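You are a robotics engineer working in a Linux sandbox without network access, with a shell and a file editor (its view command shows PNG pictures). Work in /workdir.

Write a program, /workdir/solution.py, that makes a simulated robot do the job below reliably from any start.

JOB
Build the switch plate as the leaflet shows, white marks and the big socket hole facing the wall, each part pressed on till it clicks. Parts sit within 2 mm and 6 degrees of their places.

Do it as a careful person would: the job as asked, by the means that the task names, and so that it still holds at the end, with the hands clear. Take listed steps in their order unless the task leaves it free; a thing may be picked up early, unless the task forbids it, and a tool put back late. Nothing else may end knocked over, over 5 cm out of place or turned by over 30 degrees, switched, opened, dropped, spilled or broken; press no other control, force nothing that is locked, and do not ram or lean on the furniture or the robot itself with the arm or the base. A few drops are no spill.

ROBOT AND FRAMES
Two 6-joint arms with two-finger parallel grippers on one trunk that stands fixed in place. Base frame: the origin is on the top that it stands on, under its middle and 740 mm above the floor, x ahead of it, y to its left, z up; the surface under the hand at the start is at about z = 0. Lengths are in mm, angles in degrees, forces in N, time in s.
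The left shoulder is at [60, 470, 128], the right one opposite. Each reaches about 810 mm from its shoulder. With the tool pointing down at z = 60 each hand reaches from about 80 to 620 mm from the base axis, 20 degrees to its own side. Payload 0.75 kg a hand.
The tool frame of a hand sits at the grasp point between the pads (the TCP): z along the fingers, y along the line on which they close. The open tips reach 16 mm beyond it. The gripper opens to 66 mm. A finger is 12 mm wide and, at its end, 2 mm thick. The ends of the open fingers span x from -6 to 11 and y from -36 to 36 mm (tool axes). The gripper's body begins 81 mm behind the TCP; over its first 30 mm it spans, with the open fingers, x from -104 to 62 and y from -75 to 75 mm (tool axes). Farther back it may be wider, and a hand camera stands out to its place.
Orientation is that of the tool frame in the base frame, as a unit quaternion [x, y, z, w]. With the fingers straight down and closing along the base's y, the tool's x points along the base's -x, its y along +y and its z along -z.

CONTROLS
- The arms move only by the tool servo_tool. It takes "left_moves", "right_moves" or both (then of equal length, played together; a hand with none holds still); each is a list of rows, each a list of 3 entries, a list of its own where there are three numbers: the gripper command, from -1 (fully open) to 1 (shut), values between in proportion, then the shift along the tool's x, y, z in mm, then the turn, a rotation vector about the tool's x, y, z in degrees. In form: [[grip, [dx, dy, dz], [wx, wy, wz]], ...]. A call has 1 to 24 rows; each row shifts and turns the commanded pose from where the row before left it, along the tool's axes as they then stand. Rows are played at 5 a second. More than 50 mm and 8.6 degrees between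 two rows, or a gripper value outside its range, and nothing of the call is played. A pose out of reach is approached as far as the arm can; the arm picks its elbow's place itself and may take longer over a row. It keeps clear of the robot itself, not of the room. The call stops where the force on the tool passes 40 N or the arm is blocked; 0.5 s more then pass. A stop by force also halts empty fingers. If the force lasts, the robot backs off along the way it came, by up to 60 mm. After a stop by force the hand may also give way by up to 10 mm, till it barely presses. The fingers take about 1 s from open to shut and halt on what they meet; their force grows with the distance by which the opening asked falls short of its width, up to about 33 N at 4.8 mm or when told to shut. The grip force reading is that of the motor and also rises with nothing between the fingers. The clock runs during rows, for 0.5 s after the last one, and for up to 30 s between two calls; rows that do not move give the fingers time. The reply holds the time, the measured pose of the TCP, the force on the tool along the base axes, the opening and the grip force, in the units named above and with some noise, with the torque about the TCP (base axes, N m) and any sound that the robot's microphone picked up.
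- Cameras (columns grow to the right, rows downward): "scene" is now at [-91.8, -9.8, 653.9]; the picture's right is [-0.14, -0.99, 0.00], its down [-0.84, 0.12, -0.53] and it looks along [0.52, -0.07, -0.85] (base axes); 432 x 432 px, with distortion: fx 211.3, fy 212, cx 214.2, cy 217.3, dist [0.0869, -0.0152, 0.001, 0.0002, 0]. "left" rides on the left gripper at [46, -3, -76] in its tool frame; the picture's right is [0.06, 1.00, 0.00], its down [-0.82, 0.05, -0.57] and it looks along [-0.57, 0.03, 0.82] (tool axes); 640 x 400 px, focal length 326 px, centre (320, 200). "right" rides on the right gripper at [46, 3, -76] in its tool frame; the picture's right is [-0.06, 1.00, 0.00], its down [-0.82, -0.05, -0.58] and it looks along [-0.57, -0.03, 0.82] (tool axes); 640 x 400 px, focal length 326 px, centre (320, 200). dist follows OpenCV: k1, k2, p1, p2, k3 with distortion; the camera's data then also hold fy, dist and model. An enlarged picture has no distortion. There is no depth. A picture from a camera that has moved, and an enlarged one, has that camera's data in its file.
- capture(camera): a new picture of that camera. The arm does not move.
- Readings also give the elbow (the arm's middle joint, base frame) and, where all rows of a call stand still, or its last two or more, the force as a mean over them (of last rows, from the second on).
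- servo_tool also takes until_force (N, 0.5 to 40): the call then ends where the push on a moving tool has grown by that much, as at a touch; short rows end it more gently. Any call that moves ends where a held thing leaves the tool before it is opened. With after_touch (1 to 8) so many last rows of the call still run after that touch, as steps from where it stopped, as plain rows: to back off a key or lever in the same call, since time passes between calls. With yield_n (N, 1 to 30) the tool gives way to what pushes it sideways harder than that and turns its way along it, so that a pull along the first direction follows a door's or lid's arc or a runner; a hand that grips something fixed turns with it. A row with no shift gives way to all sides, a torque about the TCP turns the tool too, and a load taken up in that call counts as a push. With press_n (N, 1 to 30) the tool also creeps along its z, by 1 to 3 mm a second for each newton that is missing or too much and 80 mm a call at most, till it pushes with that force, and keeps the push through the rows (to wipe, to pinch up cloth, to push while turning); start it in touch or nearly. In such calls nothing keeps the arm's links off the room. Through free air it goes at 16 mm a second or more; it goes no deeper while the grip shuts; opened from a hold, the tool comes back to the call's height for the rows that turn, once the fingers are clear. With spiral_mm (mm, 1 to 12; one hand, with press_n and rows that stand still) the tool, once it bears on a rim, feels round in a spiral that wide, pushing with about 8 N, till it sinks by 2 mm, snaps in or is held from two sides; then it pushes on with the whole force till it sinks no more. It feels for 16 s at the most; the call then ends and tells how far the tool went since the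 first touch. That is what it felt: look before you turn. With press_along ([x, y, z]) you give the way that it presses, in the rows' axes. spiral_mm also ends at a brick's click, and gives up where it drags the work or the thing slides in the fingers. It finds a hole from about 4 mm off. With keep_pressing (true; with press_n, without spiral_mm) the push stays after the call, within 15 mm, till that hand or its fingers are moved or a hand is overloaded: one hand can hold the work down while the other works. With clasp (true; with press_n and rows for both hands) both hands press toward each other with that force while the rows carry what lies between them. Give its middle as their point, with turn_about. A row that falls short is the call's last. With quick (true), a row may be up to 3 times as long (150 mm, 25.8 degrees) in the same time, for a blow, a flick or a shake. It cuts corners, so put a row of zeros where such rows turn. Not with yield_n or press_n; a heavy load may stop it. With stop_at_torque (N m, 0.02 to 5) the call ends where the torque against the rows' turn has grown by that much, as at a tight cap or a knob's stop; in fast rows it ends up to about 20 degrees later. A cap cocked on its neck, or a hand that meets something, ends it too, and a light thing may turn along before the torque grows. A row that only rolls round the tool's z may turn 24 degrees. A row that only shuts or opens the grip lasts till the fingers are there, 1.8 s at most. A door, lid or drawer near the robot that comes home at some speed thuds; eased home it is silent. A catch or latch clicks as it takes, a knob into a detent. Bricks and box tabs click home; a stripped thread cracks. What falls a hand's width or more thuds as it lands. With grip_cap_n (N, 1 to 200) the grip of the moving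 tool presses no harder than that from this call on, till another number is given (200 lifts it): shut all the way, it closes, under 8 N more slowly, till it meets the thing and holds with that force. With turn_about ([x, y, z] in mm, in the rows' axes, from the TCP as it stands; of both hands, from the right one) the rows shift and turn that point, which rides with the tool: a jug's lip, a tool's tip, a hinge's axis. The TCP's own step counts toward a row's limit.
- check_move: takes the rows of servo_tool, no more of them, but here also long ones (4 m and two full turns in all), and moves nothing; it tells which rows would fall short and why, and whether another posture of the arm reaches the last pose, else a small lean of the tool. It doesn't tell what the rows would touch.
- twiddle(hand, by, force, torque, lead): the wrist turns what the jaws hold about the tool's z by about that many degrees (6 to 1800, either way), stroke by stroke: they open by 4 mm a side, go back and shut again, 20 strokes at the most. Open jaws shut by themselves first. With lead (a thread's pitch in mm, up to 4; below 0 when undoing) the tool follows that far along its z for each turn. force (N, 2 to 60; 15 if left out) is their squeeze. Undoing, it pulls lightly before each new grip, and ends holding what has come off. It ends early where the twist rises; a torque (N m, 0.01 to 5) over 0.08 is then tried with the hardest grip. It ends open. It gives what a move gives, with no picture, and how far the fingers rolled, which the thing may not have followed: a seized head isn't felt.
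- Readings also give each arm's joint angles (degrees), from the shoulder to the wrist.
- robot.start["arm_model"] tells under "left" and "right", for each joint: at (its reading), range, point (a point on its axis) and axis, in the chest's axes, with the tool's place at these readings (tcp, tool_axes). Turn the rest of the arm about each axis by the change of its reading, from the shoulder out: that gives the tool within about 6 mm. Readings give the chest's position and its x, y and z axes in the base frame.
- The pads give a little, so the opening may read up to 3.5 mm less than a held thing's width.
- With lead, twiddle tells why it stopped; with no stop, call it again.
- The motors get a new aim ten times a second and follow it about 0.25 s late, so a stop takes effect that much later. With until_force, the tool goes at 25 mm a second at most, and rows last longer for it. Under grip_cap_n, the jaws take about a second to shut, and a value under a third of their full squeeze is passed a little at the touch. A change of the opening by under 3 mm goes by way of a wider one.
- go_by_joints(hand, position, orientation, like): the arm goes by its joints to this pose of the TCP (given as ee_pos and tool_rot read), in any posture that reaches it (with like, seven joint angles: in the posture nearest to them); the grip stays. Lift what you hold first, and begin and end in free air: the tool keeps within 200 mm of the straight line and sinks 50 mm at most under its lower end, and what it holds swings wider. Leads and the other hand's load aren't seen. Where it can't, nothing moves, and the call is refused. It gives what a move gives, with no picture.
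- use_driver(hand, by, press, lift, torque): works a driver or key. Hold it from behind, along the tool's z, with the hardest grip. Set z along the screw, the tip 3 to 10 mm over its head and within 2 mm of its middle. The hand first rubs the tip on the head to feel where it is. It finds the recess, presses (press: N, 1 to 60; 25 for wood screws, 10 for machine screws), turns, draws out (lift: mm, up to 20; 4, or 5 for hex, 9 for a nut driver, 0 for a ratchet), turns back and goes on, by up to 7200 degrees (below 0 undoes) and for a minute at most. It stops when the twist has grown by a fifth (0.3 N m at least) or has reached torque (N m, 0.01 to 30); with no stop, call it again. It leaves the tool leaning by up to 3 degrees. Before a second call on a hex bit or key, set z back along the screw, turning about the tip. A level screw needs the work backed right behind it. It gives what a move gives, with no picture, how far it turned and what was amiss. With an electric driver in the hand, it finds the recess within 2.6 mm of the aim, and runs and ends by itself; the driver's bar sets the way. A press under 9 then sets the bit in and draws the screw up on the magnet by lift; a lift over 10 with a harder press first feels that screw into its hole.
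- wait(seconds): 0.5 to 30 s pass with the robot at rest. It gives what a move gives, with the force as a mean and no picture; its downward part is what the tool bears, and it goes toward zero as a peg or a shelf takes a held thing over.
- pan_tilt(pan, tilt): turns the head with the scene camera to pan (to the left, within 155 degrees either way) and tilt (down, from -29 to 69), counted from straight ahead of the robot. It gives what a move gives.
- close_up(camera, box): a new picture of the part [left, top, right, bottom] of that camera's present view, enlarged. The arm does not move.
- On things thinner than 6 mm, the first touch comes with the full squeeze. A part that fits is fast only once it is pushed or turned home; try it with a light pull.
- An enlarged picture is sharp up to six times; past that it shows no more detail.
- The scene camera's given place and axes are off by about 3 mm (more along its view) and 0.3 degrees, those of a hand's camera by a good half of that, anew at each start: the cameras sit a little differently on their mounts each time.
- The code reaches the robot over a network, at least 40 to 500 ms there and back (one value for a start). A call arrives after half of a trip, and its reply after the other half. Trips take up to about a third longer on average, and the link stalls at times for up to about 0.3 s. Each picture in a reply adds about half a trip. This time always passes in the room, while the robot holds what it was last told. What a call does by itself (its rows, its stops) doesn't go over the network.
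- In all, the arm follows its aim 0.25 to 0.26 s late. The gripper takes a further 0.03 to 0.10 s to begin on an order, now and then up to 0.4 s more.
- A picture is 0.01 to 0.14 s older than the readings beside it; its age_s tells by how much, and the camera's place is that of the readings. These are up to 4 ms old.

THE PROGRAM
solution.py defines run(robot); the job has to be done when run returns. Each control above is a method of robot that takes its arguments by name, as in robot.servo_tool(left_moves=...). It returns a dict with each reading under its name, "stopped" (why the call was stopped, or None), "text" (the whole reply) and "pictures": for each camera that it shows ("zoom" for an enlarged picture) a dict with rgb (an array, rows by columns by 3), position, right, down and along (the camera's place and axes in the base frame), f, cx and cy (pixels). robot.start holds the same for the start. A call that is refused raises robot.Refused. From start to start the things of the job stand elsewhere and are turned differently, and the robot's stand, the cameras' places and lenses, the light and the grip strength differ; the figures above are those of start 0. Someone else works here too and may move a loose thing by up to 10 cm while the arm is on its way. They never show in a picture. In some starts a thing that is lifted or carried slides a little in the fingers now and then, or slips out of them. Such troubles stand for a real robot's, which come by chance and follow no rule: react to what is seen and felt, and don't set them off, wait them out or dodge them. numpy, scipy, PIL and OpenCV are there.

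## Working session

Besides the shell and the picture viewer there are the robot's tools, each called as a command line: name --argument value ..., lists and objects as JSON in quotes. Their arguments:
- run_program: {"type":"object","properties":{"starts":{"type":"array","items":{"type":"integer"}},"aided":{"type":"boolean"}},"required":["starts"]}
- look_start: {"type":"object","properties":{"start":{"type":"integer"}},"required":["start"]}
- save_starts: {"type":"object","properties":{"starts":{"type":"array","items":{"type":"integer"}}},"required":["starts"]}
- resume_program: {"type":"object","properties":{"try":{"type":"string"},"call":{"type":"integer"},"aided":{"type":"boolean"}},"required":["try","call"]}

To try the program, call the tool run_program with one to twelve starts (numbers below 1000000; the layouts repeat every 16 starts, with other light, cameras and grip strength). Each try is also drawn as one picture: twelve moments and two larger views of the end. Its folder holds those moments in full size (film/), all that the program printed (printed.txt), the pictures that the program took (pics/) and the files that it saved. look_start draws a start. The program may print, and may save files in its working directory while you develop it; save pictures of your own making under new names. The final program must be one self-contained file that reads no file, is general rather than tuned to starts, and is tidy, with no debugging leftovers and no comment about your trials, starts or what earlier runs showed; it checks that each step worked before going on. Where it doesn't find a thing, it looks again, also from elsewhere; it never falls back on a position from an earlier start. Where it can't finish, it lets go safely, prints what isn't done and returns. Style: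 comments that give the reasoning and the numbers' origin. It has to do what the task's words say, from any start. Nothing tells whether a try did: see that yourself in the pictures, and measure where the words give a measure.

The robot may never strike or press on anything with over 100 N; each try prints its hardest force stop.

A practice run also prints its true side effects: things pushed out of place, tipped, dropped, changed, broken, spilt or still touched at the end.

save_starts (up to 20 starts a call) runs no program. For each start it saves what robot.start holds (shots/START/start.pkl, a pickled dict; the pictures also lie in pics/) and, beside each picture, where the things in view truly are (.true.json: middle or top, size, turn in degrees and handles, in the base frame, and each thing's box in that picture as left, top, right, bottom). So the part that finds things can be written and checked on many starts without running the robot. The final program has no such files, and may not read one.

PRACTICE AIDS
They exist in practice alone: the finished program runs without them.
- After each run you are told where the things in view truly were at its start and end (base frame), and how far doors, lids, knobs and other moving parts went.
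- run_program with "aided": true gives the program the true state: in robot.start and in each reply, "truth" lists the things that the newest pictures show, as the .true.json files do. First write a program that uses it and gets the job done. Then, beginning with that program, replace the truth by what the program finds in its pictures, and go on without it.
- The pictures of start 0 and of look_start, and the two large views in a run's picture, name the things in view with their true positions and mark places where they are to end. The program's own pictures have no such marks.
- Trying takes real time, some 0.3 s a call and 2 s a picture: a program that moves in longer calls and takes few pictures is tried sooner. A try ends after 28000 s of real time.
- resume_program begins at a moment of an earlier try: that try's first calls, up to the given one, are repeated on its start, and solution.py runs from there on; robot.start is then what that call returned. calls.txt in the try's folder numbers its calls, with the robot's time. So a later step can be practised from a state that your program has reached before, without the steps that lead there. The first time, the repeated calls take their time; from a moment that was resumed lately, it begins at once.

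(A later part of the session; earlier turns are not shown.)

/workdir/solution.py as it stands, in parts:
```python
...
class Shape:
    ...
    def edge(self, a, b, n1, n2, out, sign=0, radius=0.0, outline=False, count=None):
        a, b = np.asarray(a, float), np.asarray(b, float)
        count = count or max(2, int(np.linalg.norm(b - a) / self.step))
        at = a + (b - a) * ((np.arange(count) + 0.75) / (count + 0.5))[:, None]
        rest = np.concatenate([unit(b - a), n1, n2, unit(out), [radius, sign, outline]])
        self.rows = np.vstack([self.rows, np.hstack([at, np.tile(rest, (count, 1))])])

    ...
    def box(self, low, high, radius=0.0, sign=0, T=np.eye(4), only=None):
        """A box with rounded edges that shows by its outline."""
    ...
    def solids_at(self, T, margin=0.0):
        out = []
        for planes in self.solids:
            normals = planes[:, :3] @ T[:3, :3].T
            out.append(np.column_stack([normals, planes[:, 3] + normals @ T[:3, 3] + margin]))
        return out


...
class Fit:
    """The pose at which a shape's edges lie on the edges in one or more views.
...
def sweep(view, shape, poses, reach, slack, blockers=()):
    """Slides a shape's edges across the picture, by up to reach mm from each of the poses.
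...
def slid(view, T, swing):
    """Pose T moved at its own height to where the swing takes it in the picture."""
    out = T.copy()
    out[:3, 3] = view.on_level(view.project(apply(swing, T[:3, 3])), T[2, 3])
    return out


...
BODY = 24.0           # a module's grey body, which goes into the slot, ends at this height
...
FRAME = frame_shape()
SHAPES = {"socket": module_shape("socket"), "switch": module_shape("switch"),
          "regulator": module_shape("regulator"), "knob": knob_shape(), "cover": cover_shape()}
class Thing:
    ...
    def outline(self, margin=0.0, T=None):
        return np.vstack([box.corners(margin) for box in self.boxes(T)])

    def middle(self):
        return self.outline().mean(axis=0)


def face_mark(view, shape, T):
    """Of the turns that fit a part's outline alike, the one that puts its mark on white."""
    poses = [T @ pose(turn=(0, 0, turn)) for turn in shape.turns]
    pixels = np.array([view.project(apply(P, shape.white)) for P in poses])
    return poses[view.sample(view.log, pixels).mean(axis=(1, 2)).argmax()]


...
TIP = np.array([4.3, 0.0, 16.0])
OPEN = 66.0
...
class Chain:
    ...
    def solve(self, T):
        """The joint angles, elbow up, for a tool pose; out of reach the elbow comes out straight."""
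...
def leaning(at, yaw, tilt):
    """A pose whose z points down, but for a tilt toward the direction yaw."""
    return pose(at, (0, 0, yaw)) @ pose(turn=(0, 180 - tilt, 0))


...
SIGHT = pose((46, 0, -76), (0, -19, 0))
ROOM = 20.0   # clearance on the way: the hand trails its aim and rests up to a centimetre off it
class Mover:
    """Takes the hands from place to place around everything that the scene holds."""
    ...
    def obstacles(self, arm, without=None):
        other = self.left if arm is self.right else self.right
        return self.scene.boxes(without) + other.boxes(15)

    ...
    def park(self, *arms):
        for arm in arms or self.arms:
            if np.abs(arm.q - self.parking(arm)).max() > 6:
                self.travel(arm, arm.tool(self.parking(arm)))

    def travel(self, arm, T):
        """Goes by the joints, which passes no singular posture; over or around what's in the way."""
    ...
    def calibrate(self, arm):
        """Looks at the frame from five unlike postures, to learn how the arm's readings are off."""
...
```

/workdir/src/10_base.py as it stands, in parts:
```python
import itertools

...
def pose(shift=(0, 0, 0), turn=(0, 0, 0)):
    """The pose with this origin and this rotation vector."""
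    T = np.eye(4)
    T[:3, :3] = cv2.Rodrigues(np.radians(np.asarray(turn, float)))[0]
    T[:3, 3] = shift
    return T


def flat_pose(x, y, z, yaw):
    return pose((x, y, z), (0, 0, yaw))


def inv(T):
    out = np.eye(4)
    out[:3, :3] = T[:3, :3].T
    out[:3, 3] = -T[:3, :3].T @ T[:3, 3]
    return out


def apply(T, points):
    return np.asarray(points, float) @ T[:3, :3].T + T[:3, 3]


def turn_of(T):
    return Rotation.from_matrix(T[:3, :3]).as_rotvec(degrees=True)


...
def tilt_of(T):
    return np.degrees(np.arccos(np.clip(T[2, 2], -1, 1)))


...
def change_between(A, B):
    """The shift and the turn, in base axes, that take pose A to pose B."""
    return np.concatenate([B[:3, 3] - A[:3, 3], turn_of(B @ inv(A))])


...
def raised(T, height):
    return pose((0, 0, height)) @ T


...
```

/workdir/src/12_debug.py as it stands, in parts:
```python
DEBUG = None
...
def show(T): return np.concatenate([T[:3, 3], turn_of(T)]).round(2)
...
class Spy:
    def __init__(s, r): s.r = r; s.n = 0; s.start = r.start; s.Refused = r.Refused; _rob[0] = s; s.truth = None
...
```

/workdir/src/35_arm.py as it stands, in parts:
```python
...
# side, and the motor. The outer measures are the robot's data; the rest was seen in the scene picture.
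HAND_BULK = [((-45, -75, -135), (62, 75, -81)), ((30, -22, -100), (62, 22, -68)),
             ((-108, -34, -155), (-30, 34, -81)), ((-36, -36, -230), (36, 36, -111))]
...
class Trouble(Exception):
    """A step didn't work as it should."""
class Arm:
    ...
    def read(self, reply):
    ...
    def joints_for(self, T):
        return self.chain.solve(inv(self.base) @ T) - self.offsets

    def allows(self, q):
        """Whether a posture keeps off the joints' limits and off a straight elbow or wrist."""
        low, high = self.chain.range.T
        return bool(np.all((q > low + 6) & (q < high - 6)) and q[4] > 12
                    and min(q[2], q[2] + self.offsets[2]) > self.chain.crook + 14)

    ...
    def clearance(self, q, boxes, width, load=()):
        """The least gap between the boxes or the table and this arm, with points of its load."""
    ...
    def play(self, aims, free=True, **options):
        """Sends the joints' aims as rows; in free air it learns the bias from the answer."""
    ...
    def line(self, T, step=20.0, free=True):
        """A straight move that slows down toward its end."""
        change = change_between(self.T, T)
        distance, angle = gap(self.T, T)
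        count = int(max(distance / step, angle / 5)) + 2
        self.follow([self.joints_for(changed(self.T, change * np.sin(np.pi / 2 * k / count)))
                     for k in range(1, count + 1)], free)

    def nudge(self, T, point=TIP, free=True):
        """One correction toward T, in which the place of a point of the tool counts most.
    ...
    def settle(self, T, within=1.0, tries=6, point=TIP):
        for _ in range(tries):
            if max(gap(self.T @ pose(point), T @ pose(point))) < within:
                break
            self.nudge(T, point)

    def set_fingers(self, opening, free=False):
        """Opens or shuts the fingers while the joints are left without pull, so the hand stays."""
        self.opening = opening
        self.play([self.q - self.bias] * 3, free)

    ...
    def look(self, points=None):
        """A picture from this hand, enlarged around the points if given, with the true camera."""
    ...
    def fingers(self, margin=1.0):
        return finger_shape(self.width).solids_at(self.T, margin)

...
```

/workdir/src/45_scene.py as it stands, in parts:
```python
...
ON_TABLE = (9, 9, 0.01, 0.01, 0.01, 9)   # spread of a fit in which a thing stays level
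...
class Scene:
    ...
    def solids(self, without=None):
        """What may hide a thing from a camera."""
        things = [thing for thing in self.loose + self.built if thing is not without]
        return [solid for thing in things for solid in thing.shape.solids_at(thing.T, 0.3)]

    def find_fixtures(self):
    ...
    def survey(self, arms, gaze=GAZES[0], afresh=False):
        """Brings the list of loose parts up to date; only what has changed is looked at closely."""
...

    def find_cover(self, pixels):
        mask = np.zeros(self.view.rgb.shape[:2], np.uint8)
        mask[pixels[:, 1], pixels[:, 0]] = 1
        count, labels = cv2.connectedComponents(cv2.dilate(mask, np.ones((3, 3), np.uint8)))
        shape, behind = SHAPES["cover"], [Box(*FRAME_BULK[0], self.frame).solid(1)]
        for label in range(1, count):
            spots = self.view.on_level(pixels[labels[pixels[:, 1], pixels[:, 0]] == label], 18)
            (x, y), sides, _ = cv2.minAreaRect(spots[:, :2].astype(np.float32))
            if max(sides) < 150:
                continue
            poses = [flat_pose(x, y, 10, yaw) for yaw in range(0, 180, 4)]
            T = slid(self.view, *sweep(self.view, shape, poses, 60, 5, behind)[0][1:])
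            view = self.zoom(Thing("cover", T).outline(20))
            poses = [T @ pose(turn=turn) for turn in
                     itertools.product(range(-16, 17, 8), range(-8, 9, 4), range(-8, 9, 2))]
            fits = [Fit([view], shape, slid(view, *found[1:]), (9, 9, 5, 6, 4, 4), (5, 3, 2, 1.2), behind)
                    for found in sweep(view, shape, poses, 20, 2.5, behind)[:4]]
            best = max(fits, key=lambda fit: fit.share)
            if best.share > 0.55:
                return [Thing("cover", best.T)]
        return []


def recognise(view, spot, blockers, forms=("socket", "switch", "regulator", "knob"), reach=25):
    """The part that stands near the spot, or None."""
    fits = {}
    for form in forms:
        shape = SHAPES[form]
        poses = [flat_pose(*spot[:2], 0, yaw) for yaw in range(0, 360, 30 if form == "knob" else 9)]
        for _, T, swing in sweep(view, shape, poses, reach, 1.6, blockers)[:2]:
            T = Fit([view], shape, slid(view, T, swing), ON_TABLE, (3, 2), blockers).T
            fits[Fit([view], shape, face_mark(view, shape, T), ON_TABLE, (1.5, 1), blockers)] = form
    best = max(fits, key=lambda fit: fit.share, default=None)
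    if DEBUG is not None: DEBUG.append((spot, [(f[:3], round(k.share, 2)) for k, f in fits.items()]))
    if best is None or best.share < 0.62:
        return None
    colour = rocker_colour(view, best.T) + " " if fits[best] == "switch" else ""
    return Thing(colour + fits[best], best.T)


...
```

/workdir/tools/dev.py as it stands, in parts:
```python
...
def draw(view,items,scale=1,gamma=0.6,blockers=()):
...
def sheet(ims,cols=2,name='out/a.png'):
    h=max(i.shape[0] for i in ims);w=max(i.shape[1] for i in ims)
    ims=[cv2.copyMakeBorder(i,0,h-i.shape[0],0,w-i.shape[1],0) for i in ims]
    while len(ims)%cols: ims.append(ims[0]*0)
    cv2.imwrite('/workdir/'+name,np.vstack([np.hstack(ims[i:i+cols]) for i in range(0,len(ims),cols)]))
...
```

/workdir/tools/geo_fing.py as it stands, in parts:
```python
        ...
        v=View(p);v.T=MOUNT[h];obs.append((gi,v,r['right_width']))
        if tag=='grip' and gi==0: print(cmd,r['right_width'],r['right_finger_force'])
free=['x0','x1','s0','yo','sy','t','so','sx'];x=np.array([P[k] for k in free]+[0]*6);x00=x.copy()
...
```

```bash
cd /workdir
python3 - <<'E'
s=open('/workdir/src/35_arm.py').read()
s=s.replace('''[((-45, -75, -135), (62, 75, -81)), ((30, -22, -100), (62, 22, -68)),''','''[((-32, -75, -120), (32, 75, -81)), ((20, -20, -115), (62, 20, -66)),''')
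open('/workdir/src/35_arm.py','w').write(s)
s=open('/workdir/src/45_scene.py').read()
s=s.replace('''            T = Fit([view], shape, slid(view, T, swing), ON_TABLE, (3, 2), blockers).T
''','''            T = slid(view, T, swing)
            for reaches in ((3, 2), (2,)):
                T = Fit([view], shape, face_mark(view, shape, T), ON_TABLE, reaches, blockers).T
''')
open('/workdir/src/45_scene.py','w').write(s)
E
cat > src/55_grips.py <<'E'

# ---------------------------------------------------------------- taking and setting down

# A way to hold a part: the tool's pose in the part's axes, the width between the fingers, how
# awkward it is, and whether the part can be built in with it.
Grip = collections.namedtuple("Grip", "T width cost final")


def grips_for(form):
    def grip(at, yaw, tilt, beyond, *rest):
        """The fingertips end 'beyond' mm past the point."""
        return Grip(leaning(at, yaw, tilt) @ pose((0, 0, beyond) - TIP), *rest)

    grips = []
    for tilt in (0, 10, 20):
        corner = 5 * np.tan(np.radians(tilt))   # how much lower a tilted fingertip's corner is
        for yaw in (180, 0):
            cost = tilt + 15 * (yaw == 0)
            if form == "cover":
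                # By a long rim, and not deep: the inner finger has to stay above the rockers.
                grips += [grip((0, y, 9), yaw, tilt, 5 - corner / 2, 19.4, cost, True) for y in (-32.3, 32.3)]
            elif form == "knob":
                grips += [grip((0, 0, 10), yaw, tilt, 5 - corner, 26, cost, True)]
            else:
                # By the head's ends, which stay free in the frame, down to 2 mm over its lower edge.
                grips += [grip((0, 0, 30), yaw, tilt, 4 - corner, 44, cost, True)]
    for tilt in (0, 15, 30, 45, -15, -30, -45):
        cost = abs(tilt) + 10 * (tilt < 0)
        if form == "cover":
            grips += [grip((x, y, 9), yaw, tilt, 5, 19.4, cost + abs(x), False)
                      for x in (0, -25, 25) for y in (-32.3, 32.3) for yaw in (0, 180)]
        elif form == "knob":
            grips += [grip((0, 0, 10), yaw, tilt, 4, 26, cost, False) for yaw in range(0, 360, 30)]
        else:
            narrow = 21.5 if form == "switch" else 44
            grips += [grip((0, 0, 30), yaw, tilt, 8, narrow if yaw % 180 else 44, cost, False)
                      for yaw in range(0, 360, 90)]
    return sorted(grips, key=lambda grip: grip.cost)


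LIFT = 70.0     # a part is carried this high: 24 mm over the frame and over the other parts
NEAR = pose((0, 0, -22))   # from here the open fingers go straight in


class Handler(Mover):
    """Picks parts up and sets them down."""

    def spare(self, arm, thing, T, grip):
        """How much wider than the part the fingers may be to take it at T; None if it can't be taken."""
        tool = T @ grip.T
        postures = [arm.joints_for(P) for P in (tool, tool @ NEAR, raised(tool, LIFT))]
        if all(map(arm.allows, postures)):
            boxes = self.obstacles(arm, thing)
            for spare in (18, 8):
                if all(arm.clearance(q, boxes, grip.width + spare) > 2.5 for q in postures):
                    return spare
        return None

    def sight(self, arm, thing, reach):
        """Finds a loose thing with the hand's camera, within reach of where it is thought to be."""
        view = arm.look(thing.outline(reach))
        blockers = arm.fingers() + self.scene.solids(thing) + FRAME.solids_at(self.scene.frame)
        guesses = [thing.T @ pose(turn=(0, 0, yaw)) for yaw in range(-9, 10, 3)]
        for _, T, swing in sweep(view, thing.shape, guesses, reach, 1.5, blockers)[:1]:
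            T = Fit([view], thing.shape, slid(view, T, swing), (6, 6, 3, 3, 3, 5), (4, 2), blockers).T
            if thing.shape.white is not None:
                T = face_mark(view, thing.shape, T)
            fit = Fit([view], thing.shape, T, (3, 3, 3, 3, 3, 5), (1.5, 1, 0.6), blockers)
            keep("sight", view, (thing.form, fit.T), blockers=blockers); trace("sight", thing.name, fit.share, change_between(thing.T, fit.T), show(fit.T)[:3], tilt_of(fit.T))
            if fit.share > 0.5:
                thing.T = fit.T
                return
        raise Trouble(f"the {thing.name} isn't where it was")

    def check_hold(self, arm, view=None):
        """Measures how the part sits in the fingers, where it may slide at any time."""
        thing, T = arm.load, arm.T @ arm.held
        view = view or arm.look(thing.outline(8))
        fit = Fit([view], thing.shape, T, (3, 3, 3, 4, 4, 4), (3, 2, 1, 0.5), arm.fingers())
        keep("hold", view, (thing.form, fit.T), blockers=arm.fingers()); trace("hold", fit.share, arm.width, show(inv(T) @ fit.T))
        if fit.share < 0.4:
            raise Trouble(f"the {thing.name} has slipped")
        arm.held = inv(arm.T) @ fit.T

    def pick(self, arm, thing, grip):
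        boxes = self.obstacles(arm)
        facing = pose(thing.middle(), turn_of(thing.T @ grip.T))
        for distance in (170, 200, 230, 260):
            lookout = facing @ pose(-apply(SIGHT, (0, 0, distance)))
            if arm.clearance(arm.joints_for(lookout), boxes, OPEN) > ROOM + 5:
                break
        if not arm.allows(arm.joints_for(lookout)):
            lookout = raised(thing.T @ grip.T, LIFT)
        arm.opening = OPEN
        self.travel(arm, lookout)
        self.sight(arm, thing, 20)
        spare = self.spare(arm, thing, thing.T, grip)
        if spare is None:
            raise Trouble(f"the {thing.name} can't be taken that way")
        arm.opening = grip.width + spare
        arm.line(thing.T @ grip.T @ NEAR)
        arm.settle(thing.T @ grip.T @ NEAR, 2.0)
        self.sight(arm, thing, 8)
        arm.line(raised(thing.T @ grip.T, 2), 5)
        arm.settle(thing.T @ grip.T, 0.7, 8)
        trace("at grip", show(inv(thing.T @ grip.T) @ arm.T))
        arm.set_fingers(0)
        trace("shut", arm.width, show(inv(thing.T @ grip.T) @ arm.T), arm.reply[arm.side + "_finger_force"])
        if not -5 < arm.width - grip.width < 2:
            raise Trouble(f"the fingers missed the {thing.name}")
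        self.scene.loose.remove(thing)
        arm.load, arm.held = thing, inv(grip.T)
        arm.line(raised(arm.T, LIFT), 12)
        self.check_hold(arm)

    def set_down(self, arm, T):
        thing = arm.load
        self.travel(arm, raised(T @ inv(arm.held), LIFT))
        arm.line(raised(T @ inv(arm.held), 15))
        self.check_hold(arm)
        tool = T @ inv(arm.held)
        arm.line(raised(tool, 3), 4)
        arm.settle(raised(tool, 2), 1.5)
        # Aimed 3 mm too low, the soft arm stands the part on the table with a few newtons.
        arm.line(raised(tool, -3), 1, free=False)
        trace("down", show(inv(T) @ arm.T @ arm.held))
        self.let_go(arm, 12)
        thing.T = T
        self.scene.loose.append(thing)

    def let_go(self, arm, spare, lift=LIFT):
        arm.set_fingers(min(arm.width + spare, OPEN))
        arm.load = None
        arm.line(raised(arm.T, 20), 6)
        arm.line(raised(arm.T, lift - 20))

    def plan_relay(self, thing, finals):
        """An arm, a grip and a place on the table from which a final grip can take the thing."""
        picks = [(arm, grip) for grip in grips_for(thing.form) for arm in self.arms
                 if not grip.final and self.spare(arm, thing, thing.T, grip)]
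        plans = []
        for (x, y, room), yaw in itertools.product(self.scene.free_spots(thing), range(0, 360, 20)):
            T = flat_pose(x, y, 0, yaw)
            onward, final = min(((self.strain(self.right, T, grip), grip) for grip in finals), key=lambda pair: pair[0])
            if onward < np.inf:
                plans += [(self.strain(arm, T, grip) + onward - min(room, 90), arm, grip, T, final)
                          for arm, grip in picks[:4]]
        for cost, arm, grip, T, final in sorted(plans, key=lambda plan: plan[0])[:200]:
            if cost < np.inf and self.spare(arm, thing, T, grip) and self.spare(self.right, thing, T, final):
                return arm, grip, T
        raise Trouble(f"no hand can get at the {thing.name}")

    @staticmethod
    def strain(arm, T, grip):
        """How awkward it is to hold a part over T: near full stretch, or with the wrist wound up."""
        q = arm.joints_for(raised(T @ grip.T, LIFT))
        if not arm.allows(q):
            return np.inf
        return grip.cost + max(0, 50 - q[2]) + 0.5 * max(0, abs(q[5]) - 110) + 0.05 * abs(q[5])

E
sed -i 's/^import itertools/import collections\nimport itertools/' src/10_base.py
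python3 - <<'E'
s=open('/workdir/src/45_scene.py').read()
s=s.replace('''    def find_cover(self, pixels):''','''    def free_spots(self, thing):
        """Places between the arms where the table is bare: x, y and the room around them."""
        spots = np.array(list(itertools.product(range(110, 400, 25), range(-200, 151, 25), [10.0])))
        room = np.min([box.distance(spots) for box in self.boxes(thing)], axis=0)
        radius = np.linalg.norm(thing.outline(T=np.eye(4))[:, :2], axis=1).max()
        stretch = np.hypot(spots[:, 0] - 60, np.abs(spots[:, 1]) + 470)
        order = np.argsort(np.maximum(stretch, 530) - np.minimum(room, radius + 60))
        return [(*spots[k, :2], room[k]) for k in order if room[k] > radius + 15][:12]

    def find_cover(self, pixels):''')
open('/workdir/src/45_scene.py','w').write(s)
E
cat >> tools/dev.py <<'E'
def load_views(run):
    out=[]
    with open(glob.glob(f'/workdir/runs/{run}')[0]+'/views.pkl','rb') as f:
        while True:
            try: tag,n,d,items,blk=pickle.load(f)
            except EOFError: return out
            out.append((tag,n,d,items,blk))
def mkview(d):
    v=object.__new__(View); v.__dict__=dict(d); v.rgb=cv2.imdecode(d['rgb'],1); v.log=np.log(v.rgb.astype(np.float32)+25); return v
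def shp(k): return FRAME if k=='frame' else SHAPES[k]
def gallery(recs,cols=3,scale=1,name='out/a.png',dots=True):
    ims=[]
    for tag,n,d,items,blk in recs:
        im=draw(mkview(d),[(shp(k),T) for k,T in items] if dots else [],scale,blockers=blk); cv2.putText(im,f'{n} {tag}',(5,18),0,.6,(0,255,255),2); ims.append(im)
    sheet(ims,cols,name)
def trace(*a): pass
def keep(*a,**k): pass
E
cat > tools/g.py <<'E'
# usage: g.py RUN [tags or call numbers...] [-cN cols] [-sX scale] [-n nodots]
exec(open('/workdir/tools/dev.py').read())
R=load_views(sys.argv[1]); a=sys.argv[2:]; o={x[1]:x[2:] for x in a if x[0]=='-'}; a=[x for x in a if x[0]!='-']
if not a: print([(r[1],r[0]) for r in R])
else: gallery([r for r in R if r[0] in a or str(r[1]) in a or f'{r[1]}{r[0]}' in a][:int(o.get('m',12))],int(o.get('c',3)),float(o.get('s',1)),dots='n' not in o)
E
cat > /tmp/exp.py <<'E'
def see(m,arm,goal,tag):
    sc=m.scene; view=arm.look(); m.check_hold(arm,view)
    blk=arm.fingers()+sc.solids()+arm.load.shape.solids_at(arm.T@arm.held,.5)
    f=Fit([view],FRAME,sc.frame,(3,3,3,.5,.5,.5),(3,2,1,.5),blk); keep(tag,view,('frame',f.T),blockers=blk)
    trace(tag,f.share,'frame',show(inv(sc.frame)@f.T),'REL',show(inv(f.T@goal)@arm.T@arm.held),arm.force)
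    return f.T@goal
def run(robot):
    robot=Spy(robot)
    m=Mover.__new__(Handler); m.__init__(robot); m.park(); sc=m.scene; R=m.right
    sc.find_fixtures(); sc.survey(m.arms)
    for a in m.arms:
        m.calibrate(a); m.park()
    for name,x in (('socket',-67.5),('red switch',-33.75),('blue switch',-11.25),('regulator',22.5)):
        goal=pose((x,0,-BODY))
        for k in range(3):
            m.park(); sc.survey(m.arms)
            t=[t for t in sc.loose if t.name==name][0]
            finals=[g for g in grips_for(t.form) if g.final and m.strain(R,sc.frame@goal,g)<1e9]
            g=next((g for g in finals if m.spare(R,t,t.T,g)),None)
            try:
                if g: m.pick(R,t,g); break
                arm,g,T=m.plan_relay(t,finals); trace('relay',arm.side,g.cost,show(T)); m.pick(arm,t,g); m.set_down(arm,T)
            except Trouble as e: trace('TROUBLE',e)
        trace('==',name,g.cost)
        m.travel(R,raised(sc.frame@goal@inv(R.held),BODY+35))
        R.line(raised(sc.frame@goal@inv(R.held),BODY+18),8)
        G=see(m,R,goal,'high'); foot=R.held[:3,3]
        R.settle(raised(G@inv(R.held),BODY+17),1,point=foot)
        R.line(raised(G@inv(R.held),BODY+4),3); R.settle(raised(G@inv(R.held),BODY+3),.6,point=foot)
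        G=see(m,R,goal,'low')
        rel=lambda: show(inv(G)@R.T@R.held)
        for i in range(16):
            e=rel(); z=e[2]-(.5 if np.hypot(*e[:2])<.4 else 0)
            R.nudge(raised(G@inv(R.held),z),foot); trace(' n',rel(),R.force)
            if rel()[2]<BODY-2: break
        G=see(m,R,goal,'in')
        for z in (16,8,2,-3,-8,-14,-20):
            c=R.clicks; a=R.chain.solve(R.aim)
            R.play(list(np.linspace(a,R.joints_for(raised(G@inv(R.held),z))-R.bias,5)[[1,2,3,4,4,4,4]]),False); trace(' p',z,rel(),R.force)
            if R.clicks>c or rel()[2]-z>22: break
        see(m,R,goal,'pressed')
        R.play([R.q-R.bias]*3,False); see(m,R,goal,'eased')
        m.let_go(R,12); t.T=sc.frame@goal; m.sight(R,t,10); t.T=sc.frame@goal; sc.built.append(t)
E
cat src/[0-9]*.py /tmp/exp.py > solution.py
```

```text
(no output)
```

run_program --starts '[13]' --aided true

```text
start 13: the program crashed; ended at 482 s after 333 calls; force stops 0; side effects: none; picture: runs/015_start13/film.png
truly, at the start (base frame, mm): socket module middle [272.0, -102.0, 18.0], turned -35.0 degrees; red switch module middle [279.0, -224.0, 19.0], turned 48.0 degrees; blue switch module middle [242.0, 94.0, 19.0], turned -113.0 degrees; fan regulator module middle [471.0, -391.0, 23.0], turned 54.0 degrees; black switch module middle [343.0, 139.0, 19.0], turned 146.0 degrees; black switch module middle [345.0, -315.0, 19.0], turned 107.0 degrees; fan knob middle [482.0, 203.0, 8.0], turned -153.0 degrees; cover plate middle [512.0, 33.0, 15.0], turned 81.0 degrees; cover rest middle [532.0, -139.0, 8.0], turned -84.0 degrees; switch plate leaflet middle [731.0, -94.0, 133.0], turned -91.0 degrees
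truly, at the end (base frame, mm): socket module middle [390.0, -33.0, 40.0], turned -90.0 degrees; red switch module middle [390.0, -66.0, 41.0], turned -90.0 degrees; blue switch module middle [390.0, -89.0, 41.0], turned -90.0 degrees; fan regulator module middle [386.0, -123.0, 58.0], turned -90.0 degrees; black switch module middle [343.0, 139.0, 19.0], turned 146.0 degrees; black switch module middle [345.0, -315.0, 19.0], turned 107.0 degrees; fan knob middle [482.0, 203.0, 8.0], turned -153.0 degrees; cover plate middle [512.0, 33.0, 15.0], turned 81.0 degrees; cover rest middle [532.0, -139.0, 8.0], turned -84.0 degrees; switch plate leaflet middle [731.0, -94.0, 133.0], turned -91.0 degrees
Traceback (most recent call last):
  File "solution.py", line 1382, in run
    m.let_go(R,12); t.T=sc.frame@goal; m.sight(R,t,10); t.T=sc.frame@goal; sc.built.append(t)
                                       ~~~~~~~^^^^^^^^
  File "solution.py", line 1252, in sight
    raise Trouble(f"the {thing.name} isn't where it was")
<run_path>.Trouble: the regulator isn't where it was
```

```bash
cd /workdir && grep -v ' cal \| offsets \| mount ' runs/015_start13/trace.txt | cut -c1-200 | tr -s ' ' | head -130
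```

```text
[77] sight socket 0.98 [ 0.11 -0.32 1.68 0.31 0.23 -0.03] [ 269.89 -103.87 1.68] 0.39
[80] sight socket 0.95 [-0.16 -0.24 -0.15 -0.03 -0.14 -0.02] [ 269.73 -104.1 1.53] 0.3
[87] at grip [ 0.06 0.25 -0.6 -0.32 0.11 -0.05]
[88] shut 43.2 [-0.04 0.8 -0.67 -0.49 0.04 -0.19] 32.9
[90] hold 1.0 43.2 [ 0.26 0.11 -0.95 0.08 -0.01 -0.07]
[90] == socket 0
[94] hold 0.98 43.2 [ 0.24 0.15 -0.25 0.24 -0.38 -0.08]
[94] high 0.94 frame [ 0.57 0.56 -0.11 0.01 -0.05 -0.09] REL [-0.39 -0.35 38.98 0.41 -0.5 0.16] [ 9.2 11.9 3.3]
[101] hold 0.97 43.2 [-0.01 -0.39 0.04 -0.66 0.04 0.2 ]
[101] low 0.92 frame [ 0.79 0.64 -0.21 -0.03 -0.02 -0.06] REL [-0.63 -0.62 26.97 -0.64 0.11 0.11] [6.5 9.9 2.1]
[102] n [-0.53 -0.73 26.87 -0.64 0.1 0.11] [6.09 8.48 1.4 ]
[103] n [-0.54 -0.62 26.97 -0.63 0.12 0.11] [ 2.34 4.17 -0.18]
[104] n [-0.57 -0.52 27.07 -0.63 0.15 0.09] [ 1.82 2.88 -0.5 ]
[105] n [-0.46 -0.42 27.17 -0.63 0.15 0.07] [ 1.86 2.83 -0.36]
[106] n [-0.48 -0.3 27.38 -0.61 0.18 0.07] [ 1.31 2.77 -0.51]
[107] n [ 0.03 -0.08 27.76 -0.59 0.04 0.06] [-6.79 -8.74 -3.79]
[108] n [-0.1 0.04 27.96 -0.56 0.08 0.06] [-2.73 -4.54 -2.06]
[109] n [-0.22 0.05 28.07 -0.54 0.1 0.07] [-0.67 -1.47 -0.28]
[110] n [-0.11 0.51 27.87 -0.43 0.09 -0.34] [5.22 6.38 1.91]
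[111] n [-0.1 0.4 27.87 -0.44 0.08 -0.33] [2.81 3.41 0.05]
[112] n [ 0.18 0.86 27.66 -0.24 -0.03 -0.09] [5.39 6.79 1.6 ]
[113] n [ 0.2 0.24 27.55 -0.39 -0.05 -0.08] [ 1.89 2.38 -0.64]
[114] n [ 0.19 0.04 27.75 -0.39 -0.05 -0.07] [0.98 1.45 0.33]
[115] n [-0.4 0.3 27.47 -0.3 0.08 -0.15] [5.1 5.98 2.45]
[116] n [ 0.43 -0.42 26.24 -0.44 -0.1 -0.15] [7.88 9.85 2.28]
[117] n [ 1.4 -0.33 26.29 -0.32 -0.46 0.02] [-4.02 -5.06 -2.28]
[118] hold 0.97 43.2 [-0.17 0.09 -0.05 0.14 0.27 -0.04]
[118] in 0.91 frame [ 0.59 0.58 -0.35 -0.03 -0.02 -0.06] REL [ 1.42 -0.19 26.38 -0.18 -0.19 -0.02] [-4.02 -5.06 -2.28]
[119] p 16 [ 0.53 -0.78 18.02 -0.13 0.07 0.03] [ 7.96 10.3 3.46]
[120] p 8 [ 0.02 -0.18 15.95 0. 0.23 0.02] [3.31 4.1 4.29]
[121] p 2 [-0.03 -0.14 11.67 0.06 0.31 0.02] [2.42 3.52 5.02]
[122] p -3 [-0.14 0.05 6.48 0.2 0.34 0.16] [-3.58 -4.56 1.1 ]
[123] p -8 [-0.11 -0.05 3.08 0.21 0.31 0.08] [-0.21 -0.62 2.92]
[124] >> servo_tool None ['heard: snap']
[124] p -14 [ 0.25 -0.32 1.57 0.26 0.24 0.12] [ 3.77 4.24 13.97]
[125] p -20 [ 0.16 -0.29 1.52 0.45 0.49 0.03] [ 3.84 4.58 19.81]
[126] hold 0.93 43.2 [ 0.36 -0.15 0.26 -0.24 -0.49 -0. ]
[126] pressed 0.91 frame [ 0.76 0.37 -0.19 -0.1 0.24 0.07] REL [ 0.47 -0.06 1.3 0.29 -0.27 -0.11] [ 3.84 4.58 19.81]
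[128] hold 0.91 43.2 [ 0.01 -0.15 0.08 -0.34 0.02 0.08]
[128] eased 0.91 frame [ 0.66 0.55 -0.31 -0.08 0.24 0.08] REL [ 0.46 -0.25 1.3 -0.04 -0.22 -0.05] [ 4.85 5.6 -1.12]
[132] sight socket 1.0 [ 0.58 -0.75 2.05 0.1 0.19 0.04] [386.88 -34.43 24.05] 0.22
[139] sight red switch 0.86 [-1.76 -2.16 2.89 0.17 -0.15 0.05] [ 274.69 -226.62 2.89] 0.22
[141] sight red switch 0.9 [-0.19 0.68 -0.45 0.36 0.53 0.28] [ 274.5 -225.94 2.44] 0.65
[148] at grip [-0.15 -0.61 -0.31 -0.38 0.07 0.27]
[149] shut 43.2 [ 0.17 -0.84 -0.09 -0.21 0.14 0.07] 32.4
[151] hold 1.0 43.2 [ 0.26 -0.48 -1.24 -0.75 -0.15 -0.14]
[151] == red switch 15
[155] hold 0.9 43.2 [-0.7 1.11 -4.26 2.07 0.87 0.64]
[155] high 0.99 frame [-0.81 0.09 0.03 -0.09 -0.02 -0.08] REL [-0.82 1.04 37.46 2.16 0.94 0.9 ] [5.6 5.8 2.5]
[169] hold 0.9 43.2 [ 0.13 -0.01 -0.02 -0.02 -0.23 -0.02]
[169] low 0.98 frame [-0.87 0.21 0.21 -0.03 -0.07 0. ] REL [-0.21 0.57 31.78 0.25 0.41 -0.06] [-3.59 -4.49 0.94]
[170] n [ 1.14 0.78 31.69 0.27 0.12 -0.15] [-3.05 -4.14 -2.22]
[171] n [-1.45 0.58 30.54 0.4 0.57 0.02] [3.97 3.81 1.13]
[172] n [-1.19 0.11 30.72 0.33 0.5 0.04] [-2.46 -2.3 -2.14]
[173] n [-0.76 0.07 30.7 0.27 0.47 0. ] [4.31 5.58 0.7 ]
[174] n [-0.67 0.17 30.71 0.28 0.48 0.09] [2.93 3.97 0.36]
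[175] n [-0.57 0.18 30.71 0.29 0.48 0.08] [2.75 3.61 0.03]
[176] n [ 0.67 0.38 30.72 0.3 0.19 0.1 ] [-0.15 -0.73 -1.53]
[177] n [-0.35 1.51 30.72 0.56 0.48 -0.02] [5.61 5.89 1.5 ]
[178] n [-0.69 0.31 30.52 0.31 0.51 -0.02] [ 1.53 1.68 -0.68]
[179] n [-0.45 -0.04 30.7 0.26 0.45 -0.01] [-2.11 -2.33 -2.21]
[180] n [-0.58 0.08 30.91 0.29 0.49 -0.01] [-1.59 -1.68 -2.16]
[181] n [-0.45 0.07 31. 0.27 0.46 -0.01] [ 0.17 0.67 -1.22]
[182] n [-0.46 0.29 31.01 0.29 0.47 -0.03] [ 0.47 0.85 -1.02]
[183] n [ 0.79 0.78 31.52 0.42 0.17 0.01] [-2.47 -3.15 -2.11]
[184] n [ 0.93 0.33 31.8 0.36 0.12 -0.06] [-5.67 -7.73 -3.57]
[185] n [ 0.09 -0.16 32.21 0.39 0.15 -0.06] [-7.09 -9.68 -3.68]
[186] hold 0.91 43.2 [ 0.01 -0.04 -0.03 -0.05 0.01 0.01]
[186] in 0.99 frame [-0.97 0.17 0.03 -0.07 -0.04 -0.04] REL [ 0.2 -0.19 32.34 0.39 0.13 -0.01] [-7.09 -9.68 -3.68]
[187] p 16 [-2.12 2.13 25.91 0.96 0.92 -0.1 ] [1.09 1.53 5.89]
[188] p 8 [-2.04 0.81 19.71 0.72 0.96 0.17] [0.61 0.89 6.41]
[189] p 2 [-2.37 0.95 17.23 0.76 1. 0.17] [-1.55 -0.67 9.38]
[190] p -3 [-2.48 1.06 12.74 0.78 1.03 0.26] [-1.77 -2.1 10.59]
[191] p -8 [-2.16 0.96 10.04 0.78 1.01 0.34] [-1.67 -1.9 13.93]
[192] p -14 [-2.72 1.11 7.51 0.94 1.22 0.26] [-1.68 -2.19 19.68]
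[193] >> servo_tool None ['heard: snap']
[193] p -20 [-2.78 1.08 2.65 1.02 1.31 0.25] [-4.26 -5.49 16.79]
[194] hold 0.63 43.2 [ 2.29 0.23 1.25 0.39 -3.27 0.81]
[194] pressed 0.98 frame [-0.99 0.16 0.34 -0.25 -0.11 -0.02] REL [-0.47 1.39 3.58 1.61 -1.9 0.99] [-4.26 -5.49 16.79]
[196] hold 0.61 43.2 [ 0.4 -0.01 -0.06 -0.01 -0.64 -0.08]
[196] eased 0.98 frame [-0.82 0.17 0.07 -0.26 -0.09 -0.09] REL [-0. 1.33 2.88 1.58 -2.59 0.97] [-1.41 -2.99 1.99]
[200] sight red switch 0.99 [ 0.41 1.47 3.01 -1.46 0.13 0.27] [386.72 -65.95 25.01] 1.47
[208] sight blue switch 0.93 [-1.32 0.02 1.79 0.31 -0.02 -0.18] [238.21 91.68 1.79] 0.31
[210] sight blue switch 0.96 [-0.24 0. 0.11 -0.05 -0.24 -0.01] [237.97 91.69 1.9 ] 0.36
[218] at grip [-0.45 -0.25 0.32 0.08 0.05 -0.04]
[219] shut 43.2 [-0.65 0.35 0.22 -0.19 0.03 0.09] 33.2
[221] hold 1.0 43.2 [ 0.29 -0.08 -0.29 -0.24 0.16 0.09]
[221] == blue switch 10
[225] hold 0.94 43.2 [ 0.14 0.07 -0.2 0.08 -0.52 -0.06]
[225] high 0.95 frame [ 0.61 0.26 -0.41 -0.22 0.13 0.08] REL [-1.12 -0.36 43.73 0.4 -0.55 0.15] [5.3 5.5 2.4]
[238] hold 0.95 43.2 [ 0.28 -0.26 0.52 -0.21 0.11 0.14]
[238] low 0.95 frame [ 0.5 0.17 -0.23 -0.21 0.09 0.16] REL [ 0.2 -0.61 26.96 -0.59 -0.19 0.21] [-1.91 -1.64 -1.24]
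[239] n [ 0.21 -0.41 27.06 -0.6 -0.21 0.2 ] [-2.72 -2.99 -0.27]
[240] n [ 0.1 -0.29 27.17 -0.58 -0.18 0.2 ] [-2.7 -2.67 -0.51]
[241] n [-0.17 0.42 27.3 -0.44 -0.07 0.15] [-1.67 -1.96 0.95]
[242] n [-0.16 0.41 27.09 -0.45 -0.08 0.15] [-0.38 -0.18 0.15]
[243] n [-0.16 0.36 27.09 -0.5 -0.08 -0.14] [-1.82 -1.82 -0.67]
[244] n [ 0.93 -0.28 26.94 -0.65 -0.37 0.03] [-3.1 -3.77 -0.38]
[245] n [ 0.98 0.96 26.66 -0.31 -0.41 -0.01] [ 0.71 -0.29 1.35]
[246] n [ 0.31 -0.8 26.13 -0.38 -0.5 0.29] [4.4 3.81 2.14]
[247] n [ 0.1 -0.92 26.23 -0.39 -0.51 0.31] [-4.15 -4.8 -0.96]
[248] n [ 0.34 -1.12 26.41 -0.5 -0.57 0.03] [-8.34 -8.35 -2.64]
[249] n [-0.68 -0.06 26.66 -0.31 -0.38 0. ] [-3.31 -3.11 -0.24]
[250] n [-0.71 0.22 26.47 -0.23 -0.32 0.07] [3.47 4.21 0.99]
[251] n [-0.37 -0.03 26.26 -0.28 -0.38 0.07] [4.13 5.03 0.98]
[252] n [ 0.63 -0.81 24.93 -0.39 -0.52 0.15] [3.54 4.93 1.86]
[253] n [ 0.75 -0.93 24.72 -0.42 -0.55 0.15] [0.74 1.03 0.91]
[254] n [ 0.75 -0.82 24.72 -0.41 -0.54 0.14] [-3.58 -3.48 -0.62]
[255] hold 0.9 43.2 [-0.35 0.46 -0.58 0.54 0.01 -0.32]
[255] in 0.96 frame [ 0.76 0.45 -0.22 -0.21 0.1 0.2 ] REL [ 0.15 -0.64 24.13 0.14 -0.54 -0.21] [-3.58 -3.48 -0.62]
[256] p 16 [-0.16 0.09 20.52 0.13 0.01 -0.31] [2.41 2.43 3.29]
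[257] p 8 [-0.09 0.02 16.94 0.23 0.1 -0.32] [-1.43 -1.73 5.06]
[258] p 2 [ 0.1 0.22 12.56 0.28 0.2 -0.41] [-1.08 -1.64 7.86]
[259] p -3 [ 0.01 0.33 9.19 0.32 0.4 -0.15] [-2.47 -2.87 8.85]
[260] p -8 [-0.19 0.66 7.44 0.44 0.6 -0.29] [-1.21 -2.07 14.2 ]
[261] p -14 [-0.5 0.43 2.75 0.44 0.67 -0.31] [-2.97 -3.82 13.63]
[262] >> servo_tool None ['heard: snap']
[262] p -20 [-0.55 0.52 0.78 0.5 0.78 -0.24] [-4.79 -6.54 20.52]
[263] hold 0.81 43.2 [ 0.58 -0.12 1.06 0.19 -0.01 -0.1 ]
[263] pressed 0.97 frame [ 0.7 0.34 0.05 -0.15 0.09 0.08] REL [ 0.09 0.45 1.56 0.62 0.79 -0.22] [-4.79 -6.54 20.52]
[265] hold 0.83 43.2 [ 0.03 0.43 -0.02 0.68 -0.06 -0.45]
[265] eased 0.97 frame [ 0.74 0.46 -0.11 -0.09 0.06 0.07] REL [ 0.2 0.82 1.6 1.21 0.73 -0.68] [-3.04 -4.02 -0.82]
[269] sight blue switch 0.9 [ 0.71 -1.64 1.81 0.1 -0.35 -0.02] [387.01 -91.56 23.81] 0.37
[276] sight regulator 0.97 [ 0.9 -0.65 0.85 -0.33 0.1 0.18] [ 468.42 -390.96 0.85] 0.34
[281] sight regulator 0.93 [ 0.11 -0.07 0.41 0.11 -0.07 -0.03] [ 468.53 -391.03 1.26] 0.22
[288] at grip [-0.07 0.28 -0.59 -0.14 0.16 0.07]
[289] shut 43.4 [-0.56 -0.22 -0.46 0.03 0.09 -0.05] 33.2
[291] hold 0.81 43.4 [ 0.83 0.07 -6.07 0.05 -4.93 -0.05]
[291] == regulator 0
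[296] hold 0.66 43.4 [-0.06 -0.04 -0.98 -0.15 -0.41 0.08]
```

```bash
cd /workdir && grep -v ' cal \| offsets \| mount ' runs/015_start13/trace.txt | cut -c1-200 | tr -s ' ' | tail -n +131 | awk '!/ n /|| ++c%4==0'; python3 tools/g.py 015_start13 101low 151hold 194hold 225hold 291hold 333sight -c3
```

```text
[296] high 0.98 frame [ 0.8 0.27 -0.05 -0.12 0.14 0.16] REL [ 0.02 0.52 42.36 0.23 -0.47 -0.18] [2.8 2.2 2.2]
[305] hold 0.64 43.4 [ 0.16 -0.09 0.69 -0.66 0.3 -0.46]
[305] low 0.97 frame [ 0.58 0.44 -0.43 -0.16 0.15 0.09] REL [ 0.26 0.01 28.25 -0.89 0.03 -0.38] [ 1.72 1.89 -1.65]
[309] n [ 0.72 -0.54 28.1 -0.63 -0.32 0.04] [-1.96 -3.02 -2.3 ]
[313] n [-0.79 0.14 26.7 -0.35 0.09 -0.01] [5.27 6.26 1.34]
[317] n [ 0.01 -0.22 26.95 -0.37 -0.17 -0. ] [-0.3 -0.64 -0.25]
[321] n [-0.86 0.82 26.72 -0.12 0.07 -0.03] [1.06 1.41 1.22]
[322] hold 0.58 43.4 [ 0.25 -0.05 0.91 -0.15 -0.01 0.62]
[322] in 0.96 frame [ 0.6 0.45 -0.33 -0.17 0.19 0.13] REL [-0.63 0.75 27.54 -0.27 0.02 0.54] [1.06 1.41 1.22]
[323] p 16 [-3.96 1.82 24.77 0.48 0.88 0.35] [ 5.81 6.36 12.11]
[324] p 8 [-4.61 3.12 23.91 1.05 1.25 0.25] [ 4.1 4.35 17.04]
[325] p 2 [-5.27 4.08 23.63 1.46 1.61 0.2 ] [ 1.21 0.57 22.4 ]
[326] p -3 [-5.69 4.7 22.24 1.81 1.93 0.14] [ 0.3 0.03 26.11]
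[327] hold 0.89 43.4 [ 4.08 -1.37 3.06 -1.74 -2. 0.04]
[327] pressed 0.97 frame [ 0.99 0.34 -0.06 -0.21 0.1 0.14] REL [-1.89 3.35 24.82 0.11 0.02 0.17] [ 0.3 0.03 26.11]
[329] hold 0.91 43.4 [ 0.05 -0.02 0.1 -0.06 -0.04 0.04]
[329] eased 0.97 frame [ 0.67 0.49 -0.32 -0.21 0.11 0.14] REL [-0.75 3.59 25.16 0.09 -0.26 0.27] [-4.61 -5. -0.77]
[333] sight regulator 0.31 [-10.9 2.96 0.79 0.48 1.37 99.98] [ 375.41 -120.71 22.79] 1.28
```

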